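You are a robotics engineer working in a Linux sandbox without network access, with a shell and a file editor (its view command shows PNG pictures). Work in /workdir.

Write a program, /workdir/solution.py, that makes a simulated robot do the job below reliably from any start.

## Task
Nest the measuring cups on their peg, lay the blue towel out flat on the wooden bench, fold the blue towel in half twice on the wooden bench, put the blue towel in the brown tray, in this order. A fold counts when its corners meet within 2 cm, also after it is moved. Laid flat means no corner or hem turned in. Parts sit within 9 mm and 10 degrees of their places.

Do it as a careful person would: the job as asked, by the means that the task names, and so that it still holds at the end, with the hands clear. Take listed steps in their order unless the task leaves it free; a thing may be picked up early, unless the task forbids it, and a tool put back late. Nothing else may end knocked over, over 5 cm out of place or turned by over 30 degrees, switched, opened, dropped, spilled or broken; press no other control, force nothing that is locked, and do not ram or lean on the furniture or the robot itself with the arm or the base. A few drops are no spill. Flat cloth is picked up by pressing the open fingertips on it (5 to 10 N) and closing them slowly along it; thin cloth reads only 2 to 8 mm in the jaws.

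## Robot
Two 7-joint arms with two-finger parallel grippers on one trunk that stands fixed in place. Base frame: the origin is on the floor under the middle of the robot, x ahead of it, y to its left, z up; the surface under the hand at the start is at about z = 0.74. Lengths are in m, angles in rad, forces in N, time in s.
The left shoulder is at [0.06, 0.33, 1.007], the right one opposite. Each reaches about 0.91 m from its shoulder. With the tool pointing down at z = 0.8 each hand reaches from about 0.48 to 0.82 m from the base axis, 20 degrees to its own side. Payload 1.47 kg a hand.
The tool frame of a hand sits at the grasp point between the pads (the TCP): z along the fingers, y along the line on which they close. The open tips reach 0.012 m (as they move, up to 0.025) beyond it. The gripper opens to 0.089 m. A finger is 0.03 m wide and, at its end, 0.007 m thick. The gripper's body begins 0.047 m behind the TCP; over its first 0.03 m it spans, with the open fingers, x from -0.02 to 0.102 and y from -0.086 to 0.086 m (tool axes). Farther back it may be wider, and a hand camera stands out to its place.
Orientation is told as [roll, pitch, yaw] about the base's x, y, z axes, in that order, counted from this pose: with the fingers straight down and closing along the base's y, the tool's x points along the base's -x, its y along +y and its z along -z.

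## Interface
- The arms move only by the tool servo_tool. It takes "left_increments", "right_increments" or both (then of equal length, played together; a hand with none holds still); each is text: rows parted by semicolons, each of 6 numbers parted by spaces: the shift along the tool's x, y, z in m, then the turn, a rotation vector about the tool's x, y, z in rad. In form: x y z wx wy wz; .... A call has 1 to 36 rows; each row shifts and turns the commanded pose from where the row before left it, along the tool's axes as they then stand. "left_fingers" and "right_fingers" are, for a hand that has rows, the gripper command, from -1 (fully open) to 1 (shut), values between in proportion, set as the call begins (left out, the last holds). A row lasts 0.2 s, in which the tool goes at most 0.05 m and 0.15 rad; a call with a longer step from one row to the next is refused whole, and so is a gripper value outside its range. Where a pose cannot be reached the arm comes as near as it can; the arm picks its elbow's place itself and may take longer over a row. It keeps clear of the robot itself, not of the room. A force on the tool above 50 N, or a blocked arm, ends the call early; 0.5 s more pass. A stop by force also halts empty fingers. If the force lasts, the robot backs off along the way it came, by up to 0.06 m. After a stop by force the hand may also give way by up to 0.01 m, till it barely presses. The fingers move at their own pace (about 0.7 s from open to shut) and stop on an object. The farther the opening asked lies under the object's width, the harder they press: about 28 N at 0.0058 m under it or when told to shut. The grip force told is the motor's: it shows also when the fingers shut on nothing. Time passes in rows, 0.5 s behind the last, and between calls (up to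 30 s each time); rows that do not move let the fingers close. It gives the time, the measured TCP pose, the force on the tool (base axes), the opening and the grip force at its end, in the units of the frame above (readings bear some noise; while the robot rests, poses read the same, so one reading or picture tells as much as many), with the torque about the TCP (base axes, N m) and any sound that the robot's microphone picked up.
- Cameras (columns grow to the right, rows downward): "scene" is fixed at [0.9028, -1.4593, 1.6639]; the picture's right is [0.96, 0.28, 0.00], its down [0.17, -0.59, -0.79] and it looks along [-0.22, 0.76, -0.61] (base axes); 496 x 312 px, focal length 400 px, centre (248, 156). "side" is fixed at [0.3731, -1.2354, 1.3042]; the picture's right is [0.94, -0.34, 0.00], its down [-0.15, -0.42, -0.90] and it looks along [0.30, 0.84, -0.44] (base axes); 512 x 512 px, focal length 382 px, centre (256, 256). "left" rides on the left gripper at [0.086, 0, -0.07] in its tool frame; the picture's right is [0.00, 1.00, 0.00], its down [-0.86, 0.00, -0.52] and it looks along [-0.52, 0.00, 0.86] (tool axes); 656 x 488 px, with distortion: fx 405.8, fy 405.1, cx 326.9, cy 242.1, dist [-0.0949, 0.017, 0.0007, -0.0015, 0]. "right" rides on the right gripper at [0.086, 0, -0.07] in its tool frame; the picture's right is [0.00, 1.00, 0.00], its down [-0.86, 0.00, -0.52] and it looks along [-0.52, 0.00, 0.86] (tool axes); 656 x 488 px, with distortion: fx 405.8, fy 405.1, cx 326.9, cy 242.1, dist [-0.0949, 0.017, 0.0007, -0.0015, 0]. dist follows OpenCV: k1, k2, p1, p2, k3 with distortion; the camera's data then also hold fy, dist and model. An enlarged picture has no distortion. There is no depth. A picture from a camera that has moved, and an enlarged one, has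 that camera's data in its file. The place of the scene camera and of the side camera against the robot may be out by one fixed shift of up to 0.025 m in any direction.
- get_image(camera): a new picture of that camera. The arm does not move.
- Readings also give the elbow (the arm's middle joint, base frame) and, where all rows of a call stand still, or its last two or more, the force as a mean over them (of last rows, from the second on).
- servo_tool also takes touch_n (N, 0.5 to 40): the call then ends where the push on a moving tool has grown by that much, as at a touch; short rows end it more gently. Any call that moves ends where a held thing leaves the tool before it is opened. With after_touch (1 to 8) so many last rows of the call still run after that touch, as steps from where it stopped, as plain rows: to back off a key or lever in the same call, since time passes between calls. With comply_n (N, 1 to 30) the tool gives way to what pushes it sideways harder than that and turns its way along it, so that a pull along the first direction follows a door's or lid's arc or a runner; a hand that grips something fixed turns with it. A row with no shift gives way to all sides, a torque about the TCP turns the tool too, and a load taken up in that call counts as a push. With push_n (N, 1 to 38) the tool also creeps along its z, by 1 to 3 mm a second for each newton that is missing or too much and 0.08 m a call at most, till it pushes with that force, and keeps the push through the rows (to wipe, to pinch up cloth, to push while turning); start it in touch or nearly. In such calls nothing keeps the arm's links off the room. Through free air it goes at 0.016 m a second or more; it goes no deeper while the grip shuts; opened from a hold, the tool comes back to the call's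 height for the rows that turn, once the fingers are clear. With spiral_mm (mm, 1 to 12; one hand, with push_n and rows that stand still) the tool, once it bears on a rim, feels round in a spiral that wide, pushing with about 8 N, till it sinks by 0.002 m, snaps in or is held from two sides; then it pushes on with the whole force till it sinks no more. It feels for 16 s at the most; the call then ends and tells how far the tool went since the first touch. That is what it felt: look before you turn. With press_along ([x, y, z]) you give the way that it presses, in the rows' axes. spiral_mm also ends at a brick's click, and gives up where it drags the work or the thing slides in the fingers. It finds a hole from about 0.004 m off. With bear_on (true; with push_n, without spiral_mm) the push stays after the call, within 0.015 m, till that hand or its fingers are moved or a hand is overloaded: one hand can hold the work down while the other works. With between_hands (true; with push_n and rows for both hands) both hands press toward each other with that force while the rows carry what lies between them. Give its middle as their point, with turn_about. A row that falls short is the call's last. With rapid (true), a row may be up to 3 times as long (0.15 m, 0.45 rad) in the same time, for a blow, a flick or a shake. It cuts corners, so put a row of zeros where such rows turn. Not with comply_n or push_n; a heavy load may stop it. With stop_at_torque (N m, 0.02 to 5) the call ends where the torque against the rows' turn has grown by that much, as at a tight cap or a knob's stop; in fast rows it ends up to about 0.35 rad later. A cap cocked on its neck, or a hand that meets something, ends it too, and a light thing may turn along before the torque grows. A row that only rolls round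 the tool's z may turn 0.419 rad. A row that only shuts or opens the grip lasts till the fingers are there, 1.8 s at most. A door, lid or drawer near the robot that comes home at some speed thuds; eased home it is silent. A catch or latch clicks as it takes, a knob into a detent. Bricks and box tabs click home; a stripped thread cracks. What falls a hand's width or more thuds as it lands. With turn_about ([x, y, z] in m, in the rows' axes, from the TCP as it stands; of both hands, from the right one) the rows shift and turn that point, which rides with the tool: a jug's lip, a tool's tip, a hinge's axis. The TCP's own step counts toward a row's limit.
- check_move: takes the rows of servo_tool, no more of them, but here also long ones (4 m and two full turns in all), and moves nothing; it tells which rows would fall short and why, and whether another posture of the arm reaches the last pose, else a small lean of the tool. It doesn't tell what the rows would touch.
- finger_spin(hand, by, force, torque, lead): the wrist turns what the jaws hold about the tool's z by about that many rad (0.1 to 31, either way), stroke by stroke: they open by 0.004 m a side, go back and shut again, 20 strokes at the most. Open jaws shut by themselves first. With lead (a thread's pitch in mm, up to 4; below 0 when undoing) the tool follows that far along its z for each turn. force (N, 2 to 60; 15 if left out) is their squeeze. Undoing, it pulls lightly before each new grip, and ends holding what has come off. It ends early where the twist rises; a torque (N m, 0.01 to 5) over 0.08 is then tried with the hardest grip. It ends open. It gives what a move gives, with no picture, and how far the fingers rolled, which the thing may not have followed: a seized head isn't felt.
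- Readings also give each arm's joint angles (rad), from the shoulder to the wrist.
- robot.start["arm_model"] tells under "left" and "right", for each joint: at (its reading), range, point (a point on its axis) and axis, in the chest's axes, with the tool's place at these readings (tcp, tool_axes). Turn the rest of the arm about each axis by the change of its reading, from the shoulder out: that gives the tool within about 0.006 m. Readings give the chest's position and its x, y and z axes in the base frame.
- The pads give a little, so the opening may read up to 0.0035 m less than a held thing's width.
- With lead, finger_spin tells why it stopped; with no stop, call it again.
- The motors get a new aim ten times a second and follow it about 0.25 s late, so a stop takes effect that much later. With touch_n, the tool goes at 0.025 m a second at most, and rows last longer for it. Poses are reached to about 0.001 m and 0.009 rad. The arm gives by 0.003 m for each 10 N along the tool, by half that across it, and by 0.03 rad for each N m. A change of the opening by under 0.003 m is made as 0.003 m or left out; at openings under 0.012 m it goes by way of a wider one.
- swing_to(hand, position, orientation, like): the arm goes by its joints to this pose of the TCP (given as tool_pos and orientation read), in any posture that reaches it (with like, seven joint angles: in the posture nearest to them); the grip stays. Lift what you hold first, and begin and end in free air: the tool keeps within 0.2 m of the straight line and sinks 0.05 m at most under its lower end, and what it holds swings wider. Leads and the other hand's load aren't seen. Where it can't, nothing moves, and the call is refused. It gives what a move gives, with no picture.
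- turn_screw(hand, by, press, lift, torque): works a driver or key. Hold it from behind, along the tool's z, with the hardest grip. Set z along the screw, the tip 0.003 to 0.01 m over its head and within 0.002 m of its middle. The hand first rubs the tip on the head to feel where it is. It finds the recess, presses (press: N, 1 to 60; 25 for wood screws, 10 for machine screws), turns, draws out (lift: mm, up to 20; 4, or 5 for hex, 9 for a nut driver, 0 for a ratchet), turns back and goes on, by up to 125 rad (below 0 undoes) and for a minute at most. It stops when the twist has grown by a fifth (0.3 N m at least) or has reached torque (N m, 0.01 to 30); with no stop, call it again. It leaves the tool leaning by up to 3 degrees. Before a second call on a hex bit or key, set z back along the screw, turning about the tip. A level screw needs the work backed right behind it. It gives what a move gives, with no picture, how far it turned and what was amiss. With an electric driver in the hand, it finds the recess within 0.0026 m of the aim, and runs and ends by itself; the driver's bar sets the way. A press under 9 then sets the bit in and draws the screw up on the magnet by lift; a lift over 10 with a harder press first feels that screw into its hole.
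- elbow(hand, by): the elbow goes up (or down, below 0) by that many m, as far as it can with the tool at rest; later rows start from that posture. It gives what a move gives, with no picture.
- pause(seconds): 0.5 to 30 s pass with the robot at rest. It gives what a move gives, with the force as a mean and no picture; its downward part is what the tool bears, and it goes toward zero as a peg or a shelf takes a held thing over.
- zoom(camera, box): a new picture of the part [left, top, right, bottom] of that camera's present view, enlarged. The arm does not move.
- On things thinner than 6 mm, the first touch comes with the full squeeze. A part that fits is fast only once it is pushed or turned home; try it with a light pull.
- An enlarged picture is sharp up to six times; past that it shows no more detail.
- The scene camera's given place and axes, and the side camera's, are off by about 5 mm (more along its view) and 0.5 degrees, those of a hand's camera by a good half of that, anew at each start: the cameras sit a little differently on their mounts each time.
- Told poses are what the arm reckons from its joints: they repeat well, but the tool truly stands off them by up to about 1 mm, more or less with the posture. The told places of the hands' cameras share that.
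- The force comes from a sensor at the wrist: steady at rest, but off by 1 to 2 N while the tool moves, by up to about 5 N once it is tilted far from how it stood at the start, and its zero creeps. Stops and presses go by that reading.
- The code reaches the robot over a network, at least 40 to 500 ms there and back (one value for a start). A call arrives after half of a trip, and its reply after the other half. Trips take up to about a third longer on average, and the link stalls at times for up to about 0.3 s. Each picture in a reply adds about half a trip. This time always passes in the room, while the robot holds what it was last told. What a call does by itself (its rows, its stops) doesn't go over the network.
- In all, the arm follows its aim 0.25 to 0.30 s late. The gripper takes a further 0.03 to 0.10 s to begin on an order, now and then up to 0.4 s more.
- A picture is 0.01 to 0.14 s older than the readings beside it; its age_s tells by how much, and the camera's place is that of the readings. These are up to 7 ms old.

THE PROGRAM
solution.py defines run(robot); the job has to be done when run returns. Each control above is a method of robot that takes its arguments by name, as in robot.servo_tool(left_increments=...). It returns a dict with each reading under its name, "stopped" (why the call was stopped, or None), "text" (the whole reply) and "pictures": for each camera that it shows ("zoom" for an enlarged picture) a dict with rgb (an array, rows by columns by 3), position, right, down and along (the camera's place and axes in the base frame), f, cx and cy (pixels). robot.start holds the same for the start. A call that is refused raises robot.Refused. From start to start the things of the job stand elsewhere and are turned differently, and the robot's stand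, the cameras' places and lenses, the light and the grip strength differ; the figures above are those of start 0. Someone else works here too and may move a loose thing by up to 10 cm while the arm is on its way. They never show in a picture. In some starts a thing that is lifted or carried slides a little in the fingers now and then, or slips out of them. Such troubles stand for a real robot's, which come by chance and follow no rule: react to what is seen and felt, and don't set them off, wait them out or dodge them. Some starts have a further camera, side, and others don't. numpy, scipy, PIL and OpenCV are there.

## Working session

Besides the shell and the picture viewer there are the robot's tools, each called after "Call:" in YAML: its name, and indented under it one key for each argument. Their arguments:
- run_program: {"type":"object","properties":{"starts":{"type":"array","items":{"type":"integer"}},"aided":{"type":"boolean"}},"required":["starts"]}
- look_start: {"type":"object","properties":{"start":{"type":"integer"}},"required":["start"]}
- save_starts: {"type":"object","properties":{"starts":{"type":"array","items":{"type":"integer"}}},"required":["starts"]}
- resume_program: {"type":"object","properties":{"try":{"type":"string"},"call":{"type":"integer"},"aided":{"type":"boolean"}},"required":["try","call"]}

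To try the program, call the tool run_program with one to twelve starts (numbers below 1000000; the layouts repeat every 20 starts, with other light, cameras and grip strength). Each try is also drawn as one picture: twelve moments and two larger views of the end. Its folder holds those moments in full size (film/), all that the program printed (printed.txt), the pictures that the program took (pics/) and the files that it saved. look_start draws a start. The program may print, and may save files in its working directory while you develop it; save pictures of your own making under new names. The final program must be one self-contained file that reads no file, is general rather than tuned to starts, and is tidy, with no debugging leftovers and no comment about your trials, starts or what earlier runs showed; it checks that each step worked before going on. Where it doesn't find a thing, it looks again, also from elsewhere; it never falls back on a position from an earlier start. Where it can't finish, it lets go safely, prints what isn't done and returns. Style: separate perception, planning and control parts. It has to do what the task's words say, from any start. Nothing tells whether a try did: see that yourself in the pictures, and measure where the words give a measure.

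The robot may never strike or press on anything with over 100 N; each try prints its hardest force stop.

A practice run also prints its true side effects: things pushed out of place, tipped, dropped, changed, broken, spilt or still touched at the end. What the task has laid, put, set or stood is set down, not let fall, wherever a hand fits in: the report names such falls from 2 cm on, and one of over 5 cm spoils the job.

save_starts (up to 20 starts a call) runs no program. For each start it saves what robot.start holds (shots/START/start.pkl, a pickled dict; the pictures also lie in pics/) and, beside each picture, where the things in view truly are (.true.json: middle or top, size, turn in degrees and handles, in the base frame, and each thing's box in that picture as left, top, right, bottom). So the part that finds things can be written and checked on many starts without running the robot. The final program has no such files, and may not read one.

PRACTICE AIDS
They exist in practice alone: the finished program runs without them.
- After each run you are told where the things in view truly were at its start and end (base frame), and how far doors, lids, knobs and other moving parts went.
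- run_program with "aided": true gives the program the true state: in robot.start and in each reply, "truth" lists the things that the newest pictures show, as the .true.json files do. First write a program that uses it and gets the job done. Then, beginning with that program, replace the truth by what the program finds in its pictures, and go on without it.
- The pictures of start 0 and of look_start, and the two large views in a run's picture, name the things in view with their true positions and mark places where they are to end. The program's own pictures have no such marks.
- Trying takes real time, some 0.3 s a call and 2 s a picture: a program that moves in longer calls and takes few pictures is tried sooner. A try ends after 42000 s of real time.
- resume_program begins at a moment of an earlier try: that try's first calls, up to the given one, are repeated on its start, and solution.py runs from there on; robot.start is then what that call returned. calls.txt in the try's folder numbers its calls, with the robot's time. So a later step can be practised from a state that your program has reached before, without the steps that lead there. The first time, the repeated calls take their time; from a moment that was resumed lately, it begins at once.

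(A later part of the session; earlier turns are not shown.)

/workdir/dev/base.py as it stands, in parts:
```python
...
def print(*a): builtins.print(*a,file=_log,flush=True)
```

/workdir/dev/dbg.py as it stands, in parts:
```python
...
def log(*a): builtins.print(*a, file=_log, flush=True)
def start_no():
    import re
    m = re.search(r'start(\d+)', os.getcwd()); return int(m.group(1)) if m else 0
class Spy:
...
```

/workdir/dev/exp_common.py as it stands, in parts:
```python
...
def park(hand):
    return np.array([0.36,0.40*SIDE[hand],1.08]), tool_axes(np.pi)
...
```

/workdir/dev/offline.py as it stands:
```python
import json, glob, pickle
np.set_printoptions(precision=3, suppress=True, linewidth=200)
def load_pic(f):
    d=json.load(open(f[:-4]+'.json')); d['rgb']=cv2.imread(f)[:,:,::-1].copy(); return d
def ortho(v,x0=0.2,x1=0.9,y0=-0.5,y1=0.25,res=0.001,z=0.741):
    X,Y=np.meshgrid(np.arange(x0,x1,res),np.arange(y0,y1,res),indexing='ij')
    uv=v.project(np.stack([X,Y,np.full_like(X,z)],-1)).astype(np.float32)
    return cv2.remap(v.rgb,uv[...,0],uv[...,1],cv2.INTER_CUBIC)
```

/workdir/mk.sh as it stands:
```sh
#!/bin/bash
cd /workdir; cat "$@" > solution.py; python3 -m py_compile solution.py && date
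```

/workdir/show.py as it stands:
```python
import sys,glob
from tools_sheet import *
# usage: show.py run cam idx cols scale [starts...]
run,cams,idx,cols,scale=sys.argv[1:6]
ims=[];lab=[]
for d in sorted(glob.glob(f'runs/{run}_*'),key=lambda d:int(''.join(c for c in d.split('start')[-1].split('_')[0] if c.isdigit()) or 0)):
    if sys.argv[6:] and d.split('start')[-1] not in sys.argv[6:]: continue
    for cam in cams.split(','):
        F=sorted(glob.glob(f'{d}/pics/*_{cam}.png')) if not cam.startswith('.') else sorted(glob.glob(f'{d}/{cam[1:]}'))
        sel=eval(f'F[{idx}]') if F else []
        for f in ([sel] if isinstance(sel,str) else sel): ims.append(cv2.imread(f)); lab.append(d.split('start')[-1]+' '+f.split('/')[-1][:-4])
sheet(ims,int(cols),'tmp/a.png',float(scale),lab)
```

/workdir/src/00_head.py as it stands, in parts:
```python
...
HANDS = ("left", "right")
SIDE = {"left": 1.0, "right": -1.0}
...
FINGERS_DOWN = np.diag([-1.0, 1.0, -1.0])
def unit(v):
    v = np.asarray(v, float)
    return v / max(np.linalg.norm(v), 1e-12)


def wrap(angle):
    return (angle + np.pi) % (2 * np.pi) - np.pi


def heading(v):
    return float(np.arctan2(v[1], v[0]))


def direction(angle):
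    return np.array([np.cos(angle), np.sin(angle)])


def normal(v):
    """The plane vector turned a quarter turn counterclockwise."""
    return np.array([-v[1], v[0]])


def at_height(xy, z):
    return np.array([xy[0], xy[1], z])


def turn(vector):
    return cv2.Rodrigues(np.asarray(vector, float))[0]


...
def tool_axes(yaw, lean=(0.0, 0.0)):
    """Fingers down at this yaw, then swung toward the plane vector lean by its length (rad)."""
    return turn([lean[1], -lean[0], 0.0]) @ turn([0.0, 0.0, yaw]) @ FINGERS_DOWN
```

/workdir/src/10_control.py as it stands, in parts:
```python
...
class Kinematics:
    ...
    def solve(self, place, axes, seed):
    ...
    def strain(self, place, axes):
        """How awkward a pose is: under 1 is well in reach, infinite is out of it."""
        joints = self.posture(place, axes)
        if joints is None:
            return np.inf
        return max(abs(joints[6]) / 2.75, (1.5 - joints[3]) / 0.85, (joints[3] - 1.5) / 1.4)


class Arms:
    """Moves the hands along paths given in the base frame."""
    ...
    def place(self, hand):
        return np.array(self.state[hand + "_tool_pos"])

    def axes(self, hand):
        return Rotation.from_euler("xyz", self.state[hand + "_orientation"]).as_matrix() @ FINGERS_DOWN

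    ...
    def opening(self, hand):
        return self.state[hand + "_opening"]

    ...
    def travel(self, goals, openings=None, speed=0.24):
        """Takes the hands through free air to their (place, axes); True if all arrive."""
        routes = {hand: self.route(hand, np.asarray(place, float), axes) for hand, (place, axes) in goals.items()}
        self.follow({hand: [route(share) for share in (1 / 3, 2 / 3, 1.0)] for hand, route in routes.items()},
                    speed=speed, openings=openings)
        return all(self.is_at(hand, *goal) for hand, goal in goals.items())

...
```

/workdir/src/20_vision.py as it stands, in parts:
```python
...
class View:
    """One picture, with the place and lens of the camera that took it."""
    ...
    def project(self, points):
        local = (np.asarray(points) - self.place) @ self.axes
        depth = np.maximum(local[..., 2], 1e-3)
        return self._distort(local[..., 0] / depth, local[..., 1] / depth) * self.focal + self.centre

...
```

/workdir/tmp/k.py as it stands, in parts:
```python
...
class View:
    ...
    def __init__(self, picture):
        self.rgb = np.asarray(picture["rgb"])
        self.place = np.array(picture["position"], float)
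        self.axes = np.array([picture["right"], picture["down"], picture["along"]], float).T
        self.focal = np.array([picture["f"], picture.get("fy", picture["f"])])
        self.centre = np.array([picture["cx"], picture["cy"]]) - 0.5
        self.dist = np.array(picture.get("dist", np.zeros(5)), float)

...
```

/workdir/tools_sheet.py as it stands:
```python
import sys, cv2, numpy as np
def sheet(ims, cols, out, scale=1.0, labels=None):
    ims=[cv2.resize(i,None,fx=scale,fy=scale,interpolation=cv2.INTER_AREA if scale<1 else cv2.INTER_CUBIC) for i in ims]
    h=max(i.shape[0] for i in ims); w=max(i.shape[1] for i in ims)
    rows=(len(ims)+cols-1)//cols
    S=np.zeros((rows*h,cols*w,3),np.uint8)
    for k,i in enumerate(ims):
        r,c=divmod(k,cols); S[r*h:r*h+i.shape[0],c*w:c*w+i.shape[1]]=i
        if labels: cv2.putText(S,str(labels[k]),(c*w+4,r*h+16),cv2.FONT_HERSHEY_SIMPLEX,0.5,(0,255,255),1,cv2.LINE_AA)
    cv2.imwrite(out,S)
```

```bash
cd /workdir; cat > dev/truth.py <<'E'
import json,glob,numpy as np
def truth(s):
    T={}
    for f in glob.glob(f'/workdir/shots/{s}/pics/*.true.json'):
        for x in json.load(open(f))['things']: T[x['name']]=x
    return T
E
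python3 - <<'E'
import sys; sys.path.insert(0,'dev')
from truth import *
for s in range(20):
    T=truth(s)
    print(s,' | '.join('%s %.2f %.2f %d%s'%(k[:3],*v['centre'][:2],v.get('yaw'),(' T%s'%v['tilt']) if v.get('tilt') else '') for k,v in sorted(T.items()) if 'cup' in k))
E
```

```text
0 cup 0.54 0.23 -91 | ora 0.68 0.07 1 T19 | pin 0.58 0.19 179 | tea 0.44 0.17 -91 | whi 0.67 0.33 101 | yel 0.40 0.35 -114
1 cup 0.48 0.30 -93 | ora 0.74 0.29 142 | pin 0.53 0.25 -163 | tea 0.38 0.24 -93 | whi 0.56 0.41 -145 | yel 0.34 0.41 -36 T13
2 cup 0.44 0.24 -90 | ora 0.60 0.20 23 | pin 0.49 0.20 180 | tea 0.34 0.19 -90 | whi 0.57 0.35 124 | yel 0.35 0.35 158
3 cup 0.48 0.27 -90 | ora 0.71 0.14 69 T20 | pin 0.54 0.23 -180 | tea 0.41 0.14 -15 | whi 0.66 0.32 21 | yel 0.50 0.40 101 T14
4 cup 0.47 0.29 -97 | ora 0.64 0.10 31 T19 | pin 0.51 0.24 173 | tea 0.35 0.20 -29 | whi 0.63 0.39 152 | yel 0.38 0.38 137
5 cup 0.47 0.34 -95 | ora 0.70 0.25 71 T14 | pin 0.51 0.30 175 | tea 0.37 0.23 -28 | whi 0.58 0.46 111 | yel 0.42 0.47 180
6 cup 0.45 0.32 -88 | ora 0.68 0.19 66 T16 | pin 0.50 0.29 -178 | tea 0.34 0.23 -100 | whi 0.59 0.39 -168 | yel 0.36 0.47 147 T17
7 cup 0.44 0.25 -88 | ora 0.65 0.12 -14 T17 | pin 0.49 0.21 -178 | tea 0.35 0.19 -88 | whi 0.56 0.34 81 | yel 0.31 0.34 79
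8 cup 0.48 0.30 -91 | ora 0.74 0.29 86 | pin 0.52 0.22 180 | tea 0.39 0.24 -91 | whi 0.58 0.37 114 | yel 0.34 0.40 115
9 cup 0.45 0.27 -93 | ora 0.65 0.18 65 | pin 0.50 0.23 177 | tea 0.31 0.21 -72 | whi 0.53 0.42 -168 T88 | yel 0.35 0.38 -106
10 cup 0.44 0.28 -88 | ora 0.65 0.22 150 T21 | pin 0.49 0.24 -178 | tea 0.35 0.19 13 | whi 0.45 0.41 175 | yel 0.25 0.38 -159
11 cup 0.48 0.29 -95 | ora 0.69 0.12 25 T19 | pin 0.55 0.18 -36 | tea 0.38 0.24 -95 | whi 0.56 0.39 65 | yel 0.36 0.41 110
12 cup 0.45 0.30 -90 | ora 0.69 0.17 103 | pin 0.50 0.26 180 | tea 0.35 0.24 -90 | whi 0.50 0.42 -168 | yel 0.31 0.41 -144
13 cup 0.45 0.26 -83 | ora 0.69 0.18 51 T17 | pin 0.51 0.23 -173 | tea 0.37 0.19 -83 | whi 0.62 0.32 81 | yel 0.34 0.38 -141
14 cup 0.47 0.41 -85 | ora 0.71 0.32 94 T16 | pin 0.52 0.37 -175 | tea 0.34 0.30 -72 | whi 0.61 0.52 83 | yel 0.36 0.47 -85
15 cup 0.45 0.36 -77 | ora 0.70 0.33 111 T16 | pin 0.53 0.32 -134 | tea 0.37 0.28 -77 | whi 0.53 0.51 163 | yel 0.34 0.46 -125
16 cup 0.48 0.27 -85 | ora 0.68 0.25 -126 | pin 0.53 0.23 -175 | tea 0.39 0.20 -85 | whi 0.53 0.40 124 | yel 0.34 0.39 96 T14
17 cup 0.45 0.29 -88 | ora 0.68 0.18 119 T20 | pin 0.51 0.26 -178 | tea 0.36 0.23 -88 | whi 0.53 0.40 119 | yel 0.31 0.42 177
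18 cup 0.43 0.27 -90 | ora 0.70 0.20 76 | pin 0.48 0.23 -180 | tea 0.34 0.21 -90 | whi 0.58 0.38 138 | yel 0.34 0.41 -131 T16
19 cup 0.49 0.30 -86 | ora 0.67 0.17 -21 | pin 0.54 0.26 -176 | tea 0.39 0.23 -119 | whi 0.57 0.44 170 | yel 0.39 0.44 175 T16
```

```bash
cd /workdir; cat > dev/exp4.py <<'E'
def cam_pose(hand,target,back,yaw=None):
    """camera looks at target from target+back"""
    back=np.array(back,float); al=-unit(back)
    az=heading(np.array(target[:2])-[0.06,0.33*SIDE[hand]])
    best=None
    for y in np.arange(0,2*np.pi,0.1):
        dn=np.array([np.cos(y),np.sin(y),0.0]); dn=unit(dn-al*(dn@al)); rt=np.cross(dn,al)
        C=np.array([rt,dn,al]).T
        K=np.array([[0,1,0],[-0.856,0,-0.517],[-0.517,0,0.856]]).T
        R=C@K.T; p=np.array(target)+back-R@np.array([0.086,0,-0.07])
        sc=A.model[hand].strain(p,R)+ (1+R[2,2])*1.0
        if best is None or sc<best[0]: best=(sc,p,R)
    return best[1],best[2]
def zoom_at(r,cam,pt,half):
    v=View(r.get_image(camera=cam)['pictures'][cam]); u=v.project(pt)
    r.zoom(camera=cam,box=[int(max(0,u[0]-half)),int(max(0,u[1]-half)),int(min(656,u[0]+half)),int(min(488,u[1]+half))])
def run(robot):
    global A
    r=Spy(robot); a=A=Arms(r); s=start_no()
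    a.travel({'right':park('right')})
    T={}
    for c in ('scene','left'):
        r.get_image(camera=c)
        for t in r.truth: T[t['name'].split()[0]]=t
    pickle.dump(T,open('T.pkl','wb'))
    b=np.array(T['cup']['centre'])
    a.travel({'left':cam_pose('left',b,[0,0,0.42])}); r.get_image(camera='left')
    a.travel({'left':cam_pose('left',b,[-0.15,0,0.36])}); r.get_image(camera='left')
    a.travel({'left':cam_pose('left',b,[0.0,-0.2,0.33])}); r.get_image(camera='left')
    for n in ('teal','yellow','pink','orange','white'):
        c=np.array(T[n]['centre']); h=direction(np.radians(T[n]['yaw']-90))
        a.travel({'left':cam_pose('left',c,[0,0,0.25])}); zoom_at(r,'left',c,140)
        sd=normal(h); sd=sd if sd@(c[:2]-[0.06,0.33])<0 else -sd
        a.travel({'left':cam_pose('left',c,[*(0.19*sd),0.19])}); zoom_at(r,'left',c,140)
E
./mk.sh src/00_head.py src/10_control.py src/20_vision.py dev/dbg.py dev/exp_common.py dev/exp4.py
```

```text
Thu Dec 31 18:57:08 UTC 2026
```

Call:
run_program:
  starts: [0,9]
  aided: true

```text
start 0: the program ran to its end; ended at 61 s after 39 calls; force stops 0; side effects: none; picture: runs/008_start0/film.png
truly, at the start (base frame, m): teal measuring cup middle [0.438, 0.175, 0.784], turned -91.0 degrees; yellow measuring cup middle [0.403, 0.354, 0.772], turned -114.0 degrees; pink measuring cup middle [0.585, 0.193, 0.772], turned 179.0 degrees; orange measuring cup middle [0.678, 0.066, 0.756], turned 1.0 degrees; white measuring cup middle [0.668, 0.331, 0.772], turned 101.0 degrees; blue towel middle [0.412, -0.174, 0.765], its own corners [[0.491, -0.258, 0.741], [0.449, -0.118, 0.76], [0.411, -0.122, 0.815], [0.359, -0.29, 0.742]], 22% lying open; wooden bench top [0.665, -0.16, 0.74], turned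 -90.0 degrees; linen tray top [0.472, -0.551, 0.746], turned -80.0 degrees; cup board middle [0.535, 0.232, 0.746], turned -91.0 degrees
truly, at the end (base frame, m): teal measuring cup middle [0.438, 0.175, 0.784], turned -91.0 degrees; yellow measuring cup middle [0.403, 0.354, 0.772], turned -114.0 degrees; pink measuring cup middle [0.585, 0.193, 0.772], turned 179.0 degrees; orange measuring cup middle [0.678, 0.066, 0.756], turned 1.0 degrees; white measuring cup middle [0.668, 0.331, 0.772], turned 101.0 degrees; blue towel middle [0.412, -0.174, 0.765], its own corners [[0.491, -0.258, 0.741], [0.449, -0.118, 0.76], [0.411, -0.122, 0.815], [0.359, -0.29, 0.742]], 22% lying open; wooden bench top [0.665, -0.16, 0.74], turned -90.0 degrees; linen tray top [0.472, -0.551, 0.746], turned -80.0 degrees; cup board middle [0.535, 0.232, 0.746], turned -91.0 degrees; brown tray middle [0.472, -0.551, 0.757], turned -80.0 degrees

start 9: the program ran to its end; ended at 68 s after 39 calls; force stops 0; side effects: none; picture: runs/008_start9/film.png
truly, at the start (base frame, m): teal measuring cup middle [0.313, 0.208, 0.784], turned -72.0 degrees; yellow measuring cup middle [0.353, 0.383, 0.772], turned -106.0 degrees; pink measuring cup middle [0.5, 0.227, 0.772], turned 177.0 degrees; orange measuring cup middle [0.645, 0.184, 0.772], turned 65.0 degrees; white measuring cup middle [0.531, 0.425, 0.759], turned -168.0 degrees; blue towel middle [0.495, -0.078, 0.762], its own corners [[0.562, -0.194, 0.741], [0.517, -0.029, 0.741], [0.559, -0.059, 0.788], [0.37, -0.167, 0.741]], 29% lying open; wooden bench top [0.615, -0.11, 0.74], turned -90.0 degrees; linen tray top [0.407, -0.401, 0.746], turned -79.0 degrees; cup board middle [0.452, 0.268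, 0.746], turned -93.0 degrees
truly, at the end (base frame, m): teal measuring cup middle [0.313, 0.208, 0.784], turned -72.0 degrees; yellow measuring cup middle [0.353, 0.383, 0.772], turned -106.0 degrees; pink measuring cup middle [0.5, 0.227, 0.772], turned 177.0 degrees; orange measuring cup middle [0.645, 0.184, 0.772], turned 65.0 degrees; white measuring cup middle [0.531, 0.425, 0.759], turned -168.0 degrees; blue towel middle [0.495, -0.078, 0.762], its own corners [[0.562, -0.194, 0.741], [0.517, -0.029, 0.741], [0.559, -0.059, 0.788], [0.37, -0.167, 0.741]], 29% lying open; wooden bench top [0.615, -0.11, 0.74], turned -90.0 degrees; linen tray top [0.407, -0.401, 0.746], turned -79.0 degrees; cup board middle [0.452, 0.268, 0.746], turned -93.0 degrees; brown tray middle [0.407, -0.401, 0.757], turned -79.0 degrees
```

```bash
cd /workdir; python3 show.py 008 zoom ':' 4 0.75 0; cp tmp/a.png tmp/b.png;  python3 show.py 008 left '2:5' 3 1.0
```

```text
(no output)
```

View /workdir/tmp/b.png

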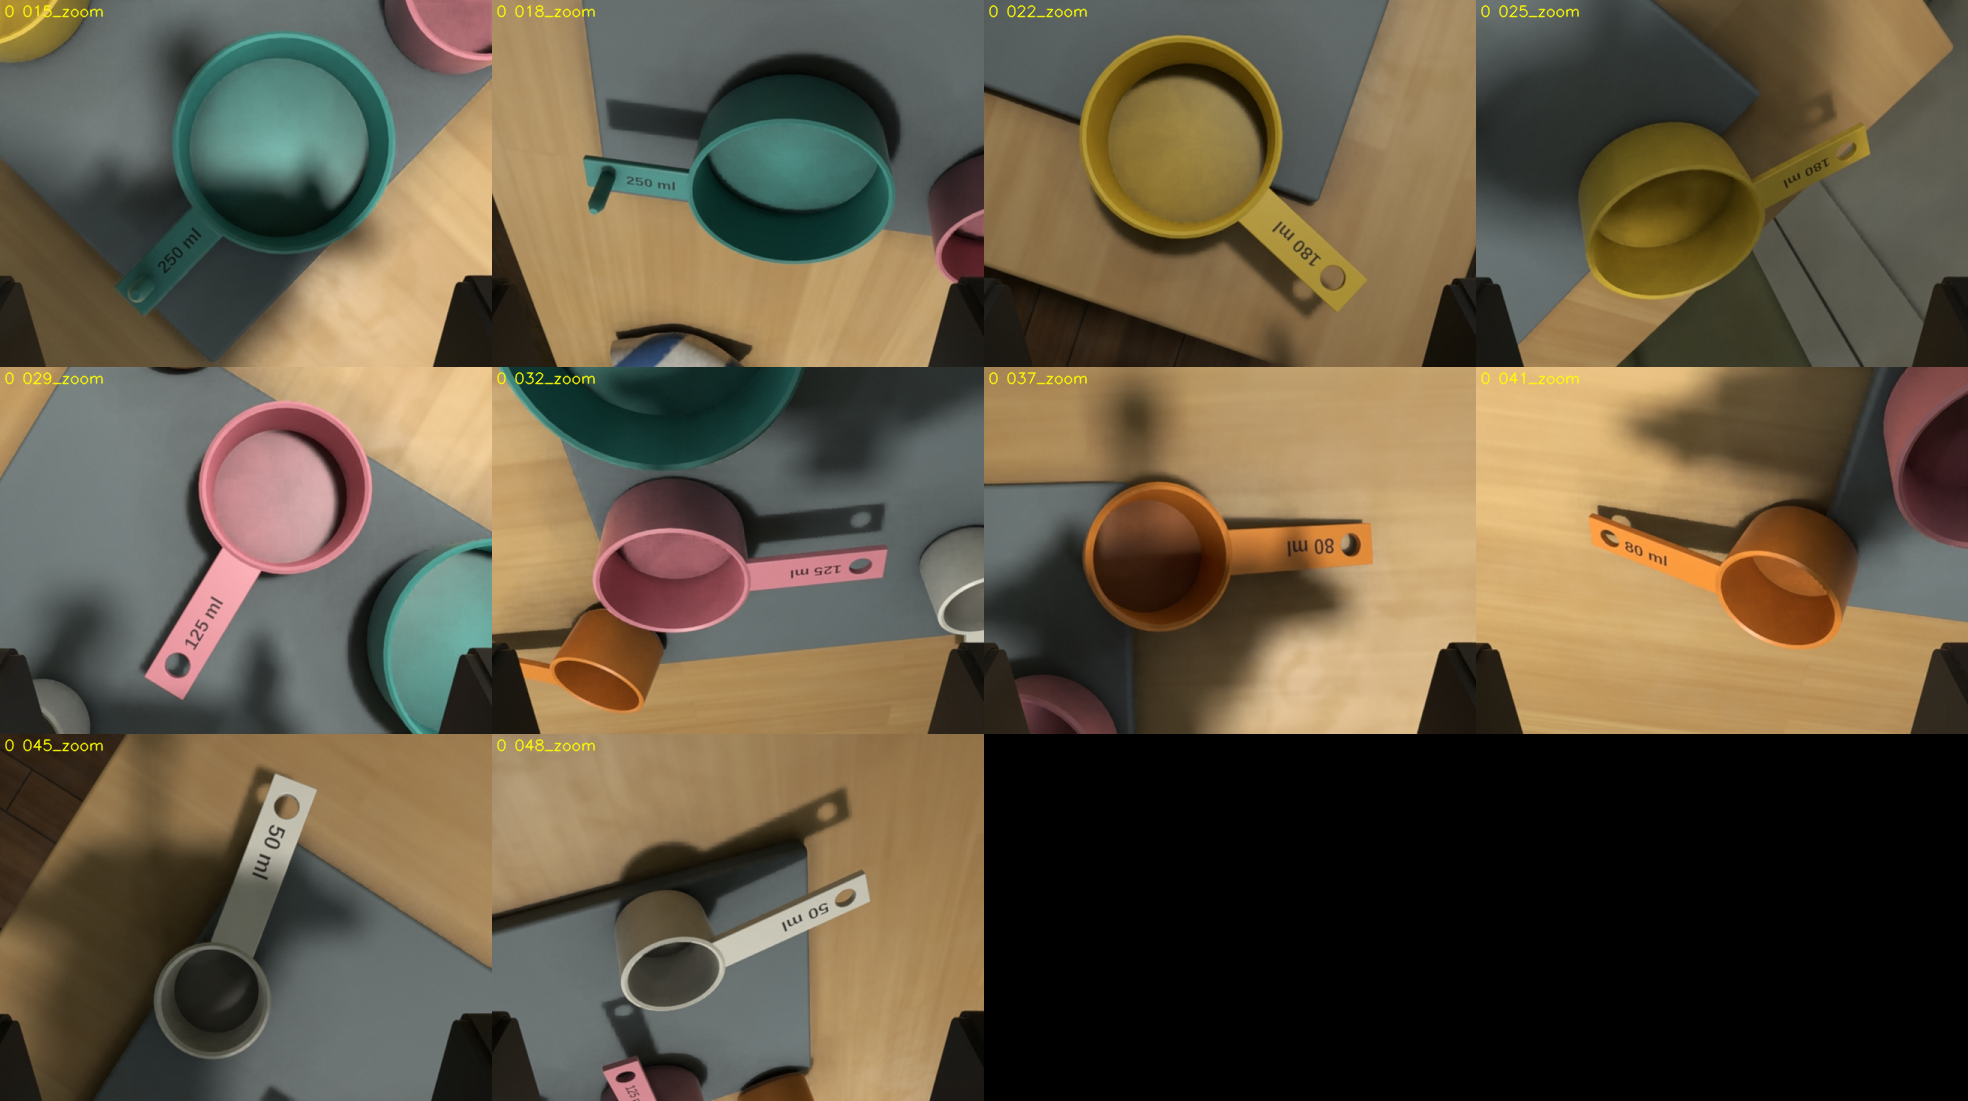

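View /workdir/tmp/a.png

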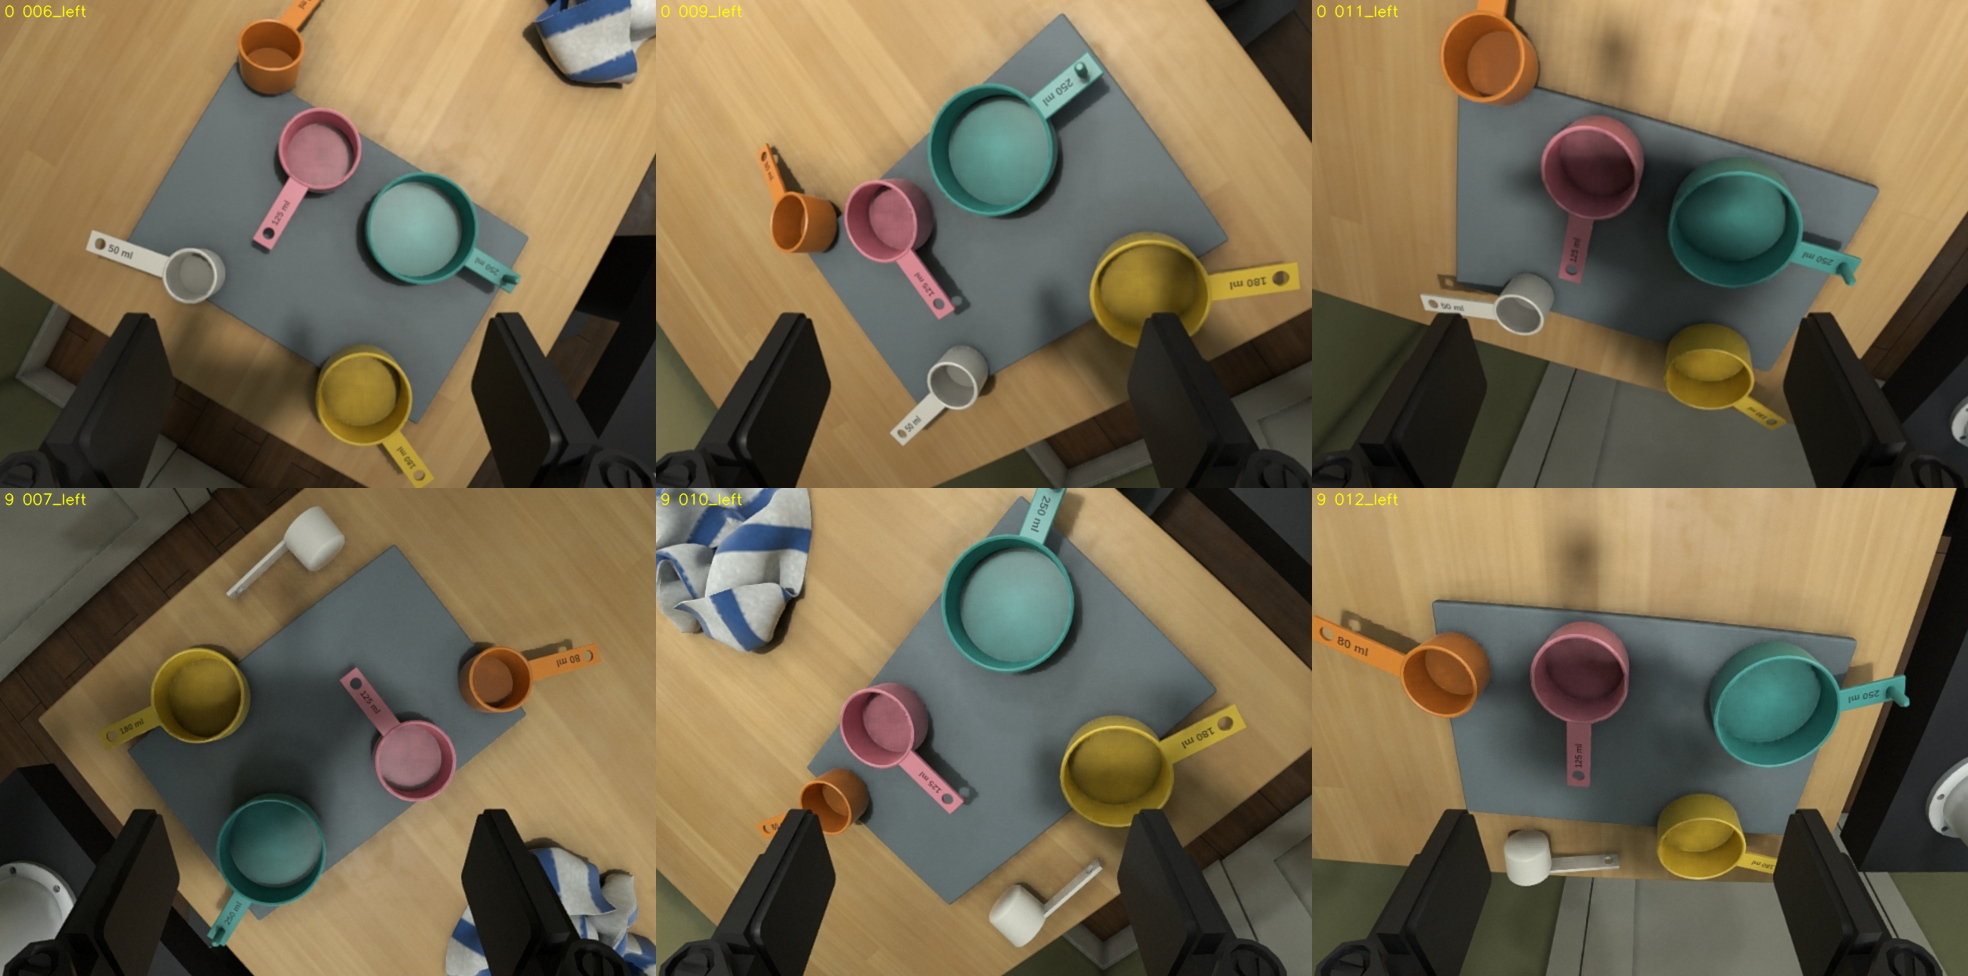

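```bash
cd /workdir; python3 - <<'E'
import cv2,numpy as np
from tools_sheet import sheet
ims=[]
for s,h in ((0,'left'),(1,'right'),(5,'right'),(7,'left')):
    im=cv2.imread(f'shots/{s}/pics/000_{h}.png')[290:,:]
    im=(255*(im/255.)**0.55).astype(np.uint8)
    ims.append(im)
sheet(ims,1,'tmp/a.png',2.0)
E
```

```text
(no output)
```

View /workdir/tmp/a.png

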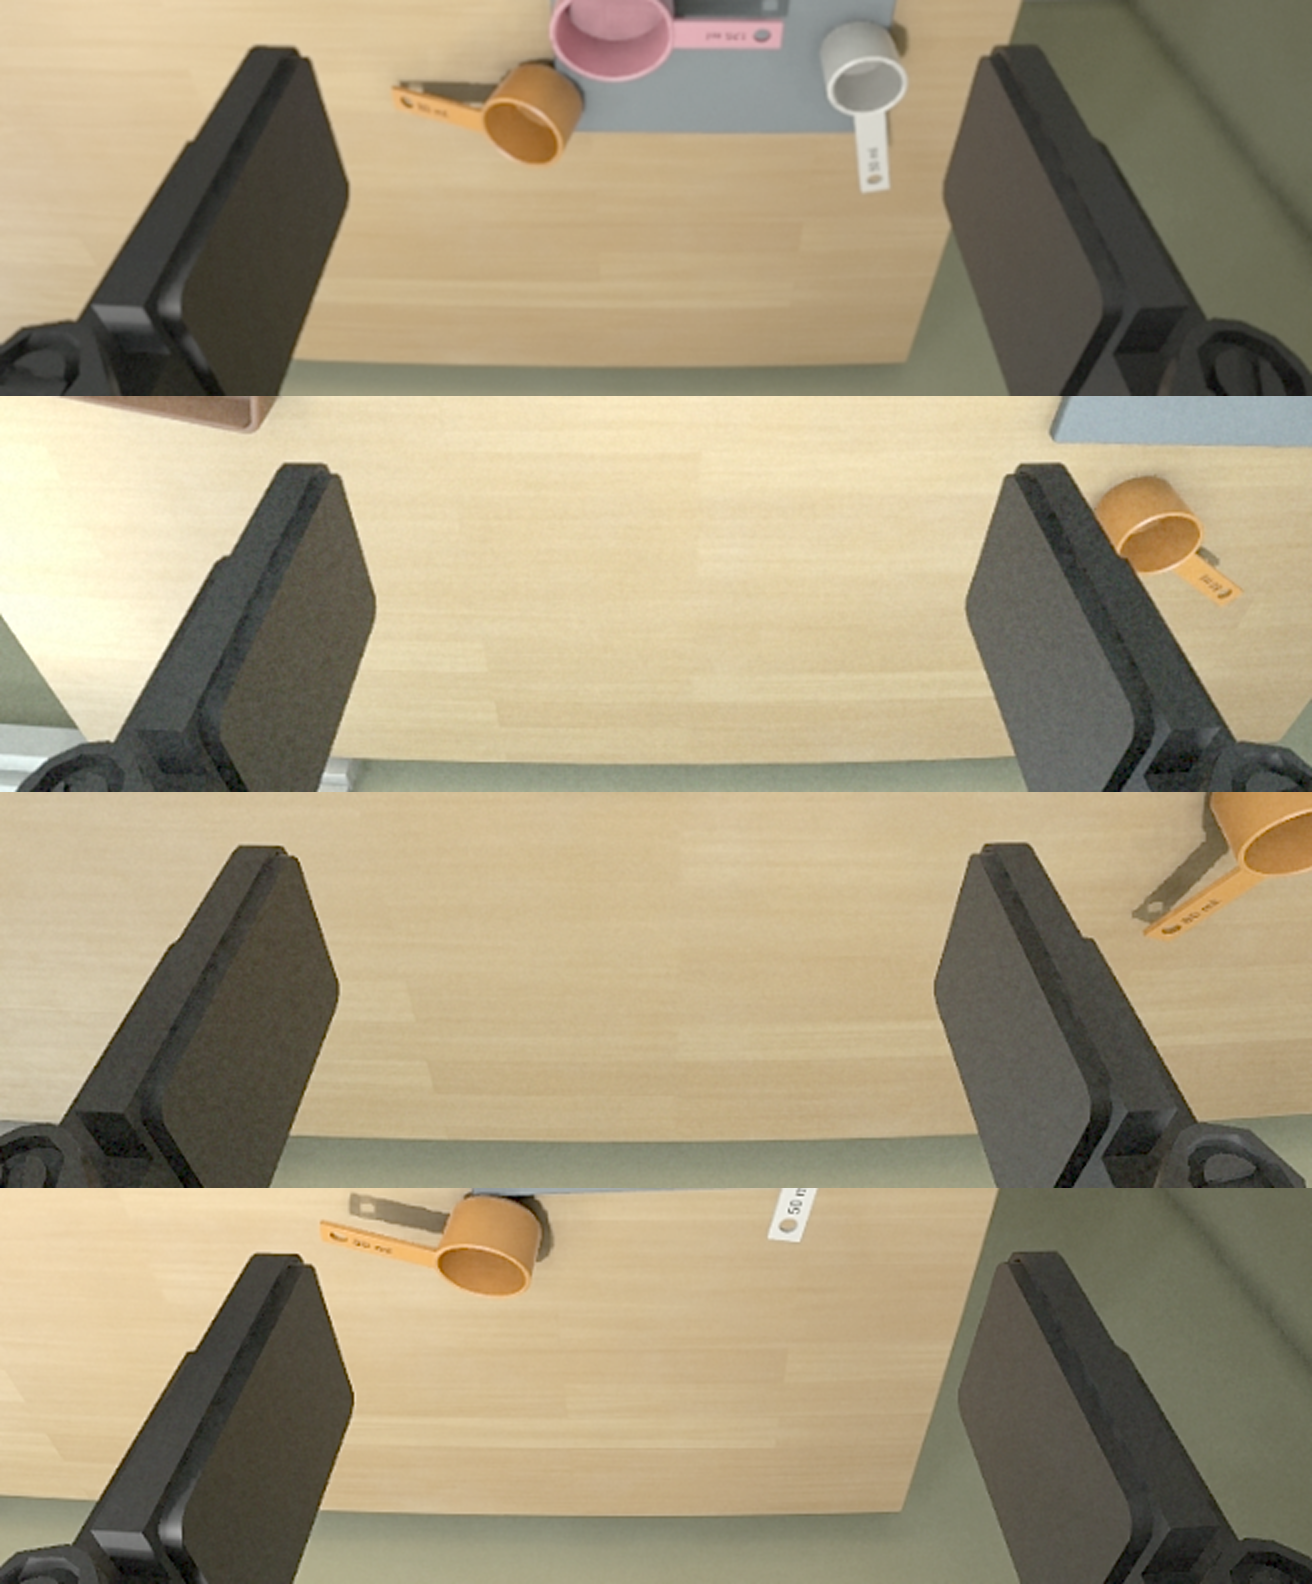

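```bash
cd /workdir; cat > src/20_vision.py <<'E'


# ----------------------------------------------------------------------------
# Perception: cameras
# ----------------------------------------------------------------------------
class View:
    """One picture, with the place and lens of the camera that took it."""

    def __init__(self, picture, mount=np.zeros(6)):
        self.rgb = np.asarray(picture["rgb"])
        told_axes = np.array([picture["right"], picture["down"], picture["along"]], float).T
        self.place = np.array(picture["position"], float) + told_axes @ mount[:3]
        self.axes = told_axes @ turn(mount[3:])
        self.focal = np.array([picture["f"], picture.get("fy", picture["f"])])
        self.centre = np.array([picture["cx"], picture["cy"]]) - 0.5
        self.dist = np.array(picture.get("dist", np.zeros(5)), float)
        self.size = np.array(self.rgb.shape[1::-1])

    def _distort(self, x, y):
        k1, k2, p1, p2, k3 = self.dist
        r2 = np.minimum(x * x + y * y, 2.0)
        gain = 1 + r2 * (k1 + r2 * (k2 + r2 * k3))
        return np.stack([x * gain + 2 * p1 * x * y + p2 * (r2 + 2 * x * x),
                         y * gain + 2 * p2 * x * y + p1 * (r2 + 2 * y * y)], -1)

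    def flatten(self, points):
        """Points as an ideal camera of focal length 1 would see them."""
        local = (np.asarray(points) - self.place) @ self.axes
        return local[..., :2] / np.maximum(local[..., 2:], 1e-3)

    def project(self, points):
        ideal = self.flatten(points)
        return self._distort(ideal[..., 0], ideal[..., 1]) * self.focal + self.centre

    def rays(self, pixels):
        seen = (np.asarray(pixels, float) - self.centre) / self.focal
        ideal = seen.copy()
        for _ in range(8):
            ideal += seen - self._distort(ideal[..., 0], ideal[..., 1])
        return np.concatenate([ideal, np.ones_like(ideal[..., :1])], -1) @ self.axes.T

    def on_plane(self, pixels, z):
        rays = self.rays(pixels)
        return self.place + rays * ((z - self.place[2]) / rays[..., 2:])

    def shows(self, pixels, margin=2):
        return np.all((pixels >= margin) & (pixels < self.size - 1 - margin), axis=-1)


def sample(image, pixels):
    """The image's values at a table of pixels."""
    return cv2.remap(image, pixels.astype(np.float32), None, cv2.INTER_LINEAR, borderMode=cv2.BORDER_REPLICATE)


def profiles(image, pixels, normals, reach, step):
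    """The image's values along short lines through the pixels, and the offsets at which they are taken."""
    offsets = np.arange(-reach, reach + step / 2, step)
    return sample(image, pixels[:, None] + offsets[:, None] * normals[:, None]), offsets


def peaks(strength, offsets):
    """Where each row of strength is greatest, between the samples, and how great it is there."""
    rows = np.arange(len(strength))
    best = np.clip(strength.argmax(1), 1, len(offsets) - 2)
    before, at, after = (strength[rows, best + k] for k in (-1, 0, 1))
    part = np.clip(0.5 * (before - after) / np.minimum(before - 2 * at + after, -1e-9), -1, 1)
    return offsets[best] + part * (offsets[1] - offsets[0]), at
E
cat > dev/fit_fingers.py <<'E'
exec(open('/workdir/src/00_head.py').read()); exec(open('/workdir/src/20_vision.py').read()); exec(open('/workdir/dev/offline.py').read())
o=0.0444
# edges: start, end (for +y finger), outward hint
def edges(p):
    tip,xs,y1,y2,pz,px=p
    return [((xs,o+0.0035,tip),(xs,y1-0.001,tip)),((-0.011,o,pz),(0.011,o,pz)),((px,o,pz-0.004),(px,o,pz-0.030)),((xs,y1,tip-0.002),(xs,y1,tip-0.016)),((xs,y2,tip-0.022),(xs,y2,tip-0.038))]
CNT=[4,12,14,8,8]
def pts(p):
    P=[];T=[]
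    for sg in (1,-1):
        for (a,b),n in zip(edges(p),CNT):
            a=np.array(a)*[1,sg,1];b=np.array(b)*[1,sg,1]
            P+=list(a+np.linspace(0,1,n)[:,None]*(b-a)); T+=[unit(b-a)]*n
    return np.array(P),np.array(T)
data=[]
for s in range(20):
    st=pickle.load(open(f'/workdir/shots/{s}/start.pkl','rb'))
    for h in HANDS:
        R=Rotation.from_euler('xyz',st[h+'_orientation']).as_matrix()@FINGERS_DOWN; t=np.array(st[h+'_tool_pos']); pic=dict(st['pictures'][h])
        v=View(pic)
        if s<3: print((v.place-t)@R,(R.T@v.axes).ravel(),st[h+'_opening'])
        pic['position']=(v.place-t)@R; A=R.T@v.axes; pic['right'],pic['down'],pic['along']=A.T
        data.append(pic)
p=np.array([0.012,0.016,o+0.008,o+0.010,0.011,-0.015])
M=np.zeros((40,6)); SIG=np.r_[[0.002]*3,[0.004]*3]
def measure(pic,m,p,reach):
    v=View(pic,m); P,T=pts(p); u=v.project(P); d=v.project(P+1e-4*T)-u; n=np.c_[d[:,1],-d[:,0]]; n/=np.linalg.norm(n,axis=1)[:,None]
    c=v.project(np.c_[np.zeros(len(P)),np.sign(P[:,1])*(o+0.003),np.full(len(P),-0.01)]); n*=np.sign(((u-c)*n).sum(1))[:,None]
    g=cv2.GaussianBlur(v.rgb.astype(np.float32).mean(2),(0,0),0.8)
    pr,off=profiles(g,u,n,reach,0.5); k,st=peaks(np.gradient(pr,axis=1),off)
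    return u+k[:,None]*n,n,(st>5)&v.shows(u)
for it,reach in enumerate((22,12,6,3,2,2)):
    obs=[measure(pic,m,p,reach) for pic,m in zip(data,M)]
    def r1(i,m,P):
        u,n,ok=obs[i]; return np.r_[((View(data[i],m).project(P)-u)*n).sum(1)*ok/max(0.4,reach/6),m/SIG]
    def solve_all(p):
        P,_=pts(p); return [least_squares(lambda m:r1(i,m,P),M[i],x_scale=SIG,loss='soft_l1',max_nfev=20).x for i in range(40)]
    M=np.array(solve_all(p))
    # joint GN
    for _ in range(3):
        H=np.eye(6)/0.002**2*0.1; b=np.zeros(6); keep=[]
        for i in range(40):
            P=pts(p)[0]; r=r1(i,M[i],P); w=1/np.sqrt(1+r**2)**0.5; w[-6:]=1
            Jm=np.array([(r1(i,M[i]+1e-6*e,P)-r)/1e-6 for e in np.eye(6)]).T*w[:,None]; Jp=np.array([(r1(i,M[i],pts(p+1e-6*e)[0])-r)/1e-6 for e in np.eye(6)]).T*w[:,None]; r=r*w
            Hi=np.linalg.inv(Jm.T@Jm); H+=Jp.T@Jp-Jp.T@Jm@Hi@Jm.T@Jp; b+=Jp.T@r-Jp.T@Jm@Hi@Jm.T@r; keep.append((Hi,Jm,Jp,r))
        dp=-np.linalg.solve(H,b); p=p+dp
        for i,(Hi,Jm,Jp,r) in enumerate(keep): M[i]-=Hi@Jm.T@(r+Jp@dp)
    P=pts(p)[0]; R=np.array([r1(i,M[i],P)[:-6] for i in range(40)])*max(0.4,reach/6)
    print(reach,p*1000,'rms',np.sqrt((R**2).mean()),np.median(np.abs(R)))
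print(M.mean(0)*1000,M.std(0)*1000,np.abs(M).max(0)*1000); print(np.sqrt(np.diag(keep[0][0]))*1000); print(R.mean(0)[:46]); print(np.sqrt((R**2).mean(1)))
np.save('/workdir/tmp/M.npy',M)
E
python3 dev/fit_fingers.py
```

```text
[ 0.087 -0.    -0.07 ] [-0.    -0.856 -0.517  1.    -0.001  0.001 -0.002 -0.517  0.856] 0.0888
[ 0.087 -0.    -0.071] [ 0.001 -0.856 -0.518  1.     0.     0.001 -0.001 -0.518  0.856] 0.0888
[ 0.087 -0.001 -0.07 ] [-0.001 -0.856 -0.517  1.     0.001 -0.002  0.002 -0.517  0.856] 0.0889
[ 0.087 -0.    -0.071] [-0.001 -0.856 -0.517  1.    -0.    -0.001  0.    -0.517  0.856] 0.0889
[ 0.086 -0.    -0.07 ] [ 0.001 -0.856 -0.517  1.     0.001 -0.     0.    -0.517  0.856] 0.0888
[ 0.086 -0.    -0.071] [ 0.002 -0.856 -0.517  1.     0.002 -0.001  0.002 -0.517  0.856] 0.0888
22 [ 15.5    10.134  55.074  56.248  11.056 -15.223] rms 2.974107307808255 0.3022612483379133
12 [ 12.922  12.552  53.377  54.472  11.13  -15.112] rms 1.147559067431092 0.18988801698103605
6 [ 13.665  12.142  53.677  54.778  11.152 -15.085] rms 0.43456073280907787 0.1384334280765887
3 [ 13.271  12.612  53.38   54.469  11.217 -15.014] rms 0.28478096737469133 0.11894094790679915
2 [ 13.104  12.875  53.242  54.328  11.255 -14.946] rms 0.27556478104208504 0.1130493877919522
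2 [ 13.216  12.787  53.316  54.404  11.254 -14.931] rms 0.2737391423064643 0.11412135533370235
[-0.023 -0.002 -0.001  1.69   0.261  1.963] [1.144 2.007 3.9   5.022 4.609 7.251] [ 3.325  6.766 10.489 12.083 10.962 28.596]
[0.236 0.191 0.096 1.969 1.706 0.827]
[-0.059 -0.01  -0.046 -0.054 -0.054 -0.036 -0.011 -0.015  0.005 -0.035 -0.022 -0.021 -0.026 -0.027  0.027  0.036  0.035  0.036  0.01   0.03  -0.01  -0.024  0.018 -0.033 -0.007 -0.07  -0.087 -0.058
 -0.105 -0.119  0.013 -0.012 -0.058 -0.044 -0.077 -0.159 -0.163 -0.182  0.124  0.058  0.046 -0.008 -0.01  -0.061 -0.079 -0.116]
[0.26  0.189 0.382 0.208 0.219 0.211 0.209 0.206 0.2   0.182 0.194 0.328 0.133 0.251 0.71  0.294 0.295 0.236 0.248 0.193 0.246 0.188 0.244 0.254 0.2   0.155 0.487 0.199 0.233 0.172 0.512 0.144 0.421
 0.16  0.174 0.196 0.265 0.226 0.213 0.168]
```

```bash
cd /workdir; python3 - <<'E'
import pickle,numpy as np
exec(open('/workdir/src/00_head.py').read()); exec(open('/workdir/src/20_vision.py').read())
L=[]
for s in range(20):
    st=pickle.load(open(f'/workdir/shots/{s}/start.pkl','rb'))
    for h in HANDS:
        R=Rotation.from_euler('xyz',st[h+'_orientation']).as_matrix()@FINGERS_DOWN; t=np.array(st[h+'_tool_pos']); v=View(st['pictures'][h])
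        L.append(np.r_[(v.place-t)@R,(R.T@v.axes)[:,2]])
print(np.mean(L,0).round(5),np.std(L,0).round(5)); print(np.arcsin(np.mean(L,0)[3]))
E
cat > dev/exp5.py <<'E'
CAMERA_PLACE=np.array([0.0865,0,-0.0704]); CAMERA_AXES=turn([0,-0.5436,0])@np.array([[0,-1,0],[1,0,0],[0,0,1.0]])
def viewpoint(target,distance,axes):
    return target-distance*(axes@CAMERA_AXES@unit([0,-0.17,1]))-axes@CAMERA_PLACE
def plan_view(a,hand,target,distance,rel,lean0=0.0):
    az=heading(target[:2]-[0.06,0.33*SIDE[hand]])
    for lean in np.arange(lean0,1.2,0.1):
        R=tool_axes(az+np.pi+rel,lean*direction(az)); p=viewpoint(target,distance,R)
        if a.model[hand].strain(p,R)<0.95: break
    log('lean',lean)
    return p,R
def run(robot):
    r=Spy(robot); a=Arms(r); s=start_no()
    T={}
    for c in ('scene','left'):
        r.get_image(camera=c)
        for t in r.truth: T[t['name'].split()[0]]=t
    pickle.dump(T,open('T.pkl','wb'))
    N=('teal','yellow','pink','orange','white')
    b=np.mean([T[n]['centre'] for n in N],0)
    a.travel({'right':park('right')})
    for rel,l0 in ((-1.6,0),(0,0.37),(1.6,0)):
        a.travel({'left':plan_view(a,'left',b,0.5,rel,l0)}); r.get_image(camera='left')
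    for n in N:
        c=np.array(T[n]['centre']); hd=np.radians(T[n]['yaw']-90); az=heading(c[:2]-[0.06,0.33])
        rel=min([wrap(hd-az),wrap(hd-az+np.pi)],key=abs)
        a.travel({'left':plan_view(a,'left',at_height(c,0.79),0.24,rel)}); r.get_image(camera='left')
    a.travel({'left':park('left'),'right':plan_view(a,'right',np.array(T['teal']['centre']),0.3,0,0.8)}); r.get_image(camera='right')
E
./mk.sh src/00_head.py src/10_control.py src/20_vision.py dev/dbg.py dev/exp_common.py dev/exp5.py
```

```text
[ 8.6330e-02  4.0000e-05 -7.0400e-02 -5.1702e-01  4.0000e-05  8.5597e-01] [0.00069 0.00034 0.00088 0.00052 0.00101 0.00031]
-0.5433676402536385
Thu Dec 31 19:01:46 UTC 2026
```

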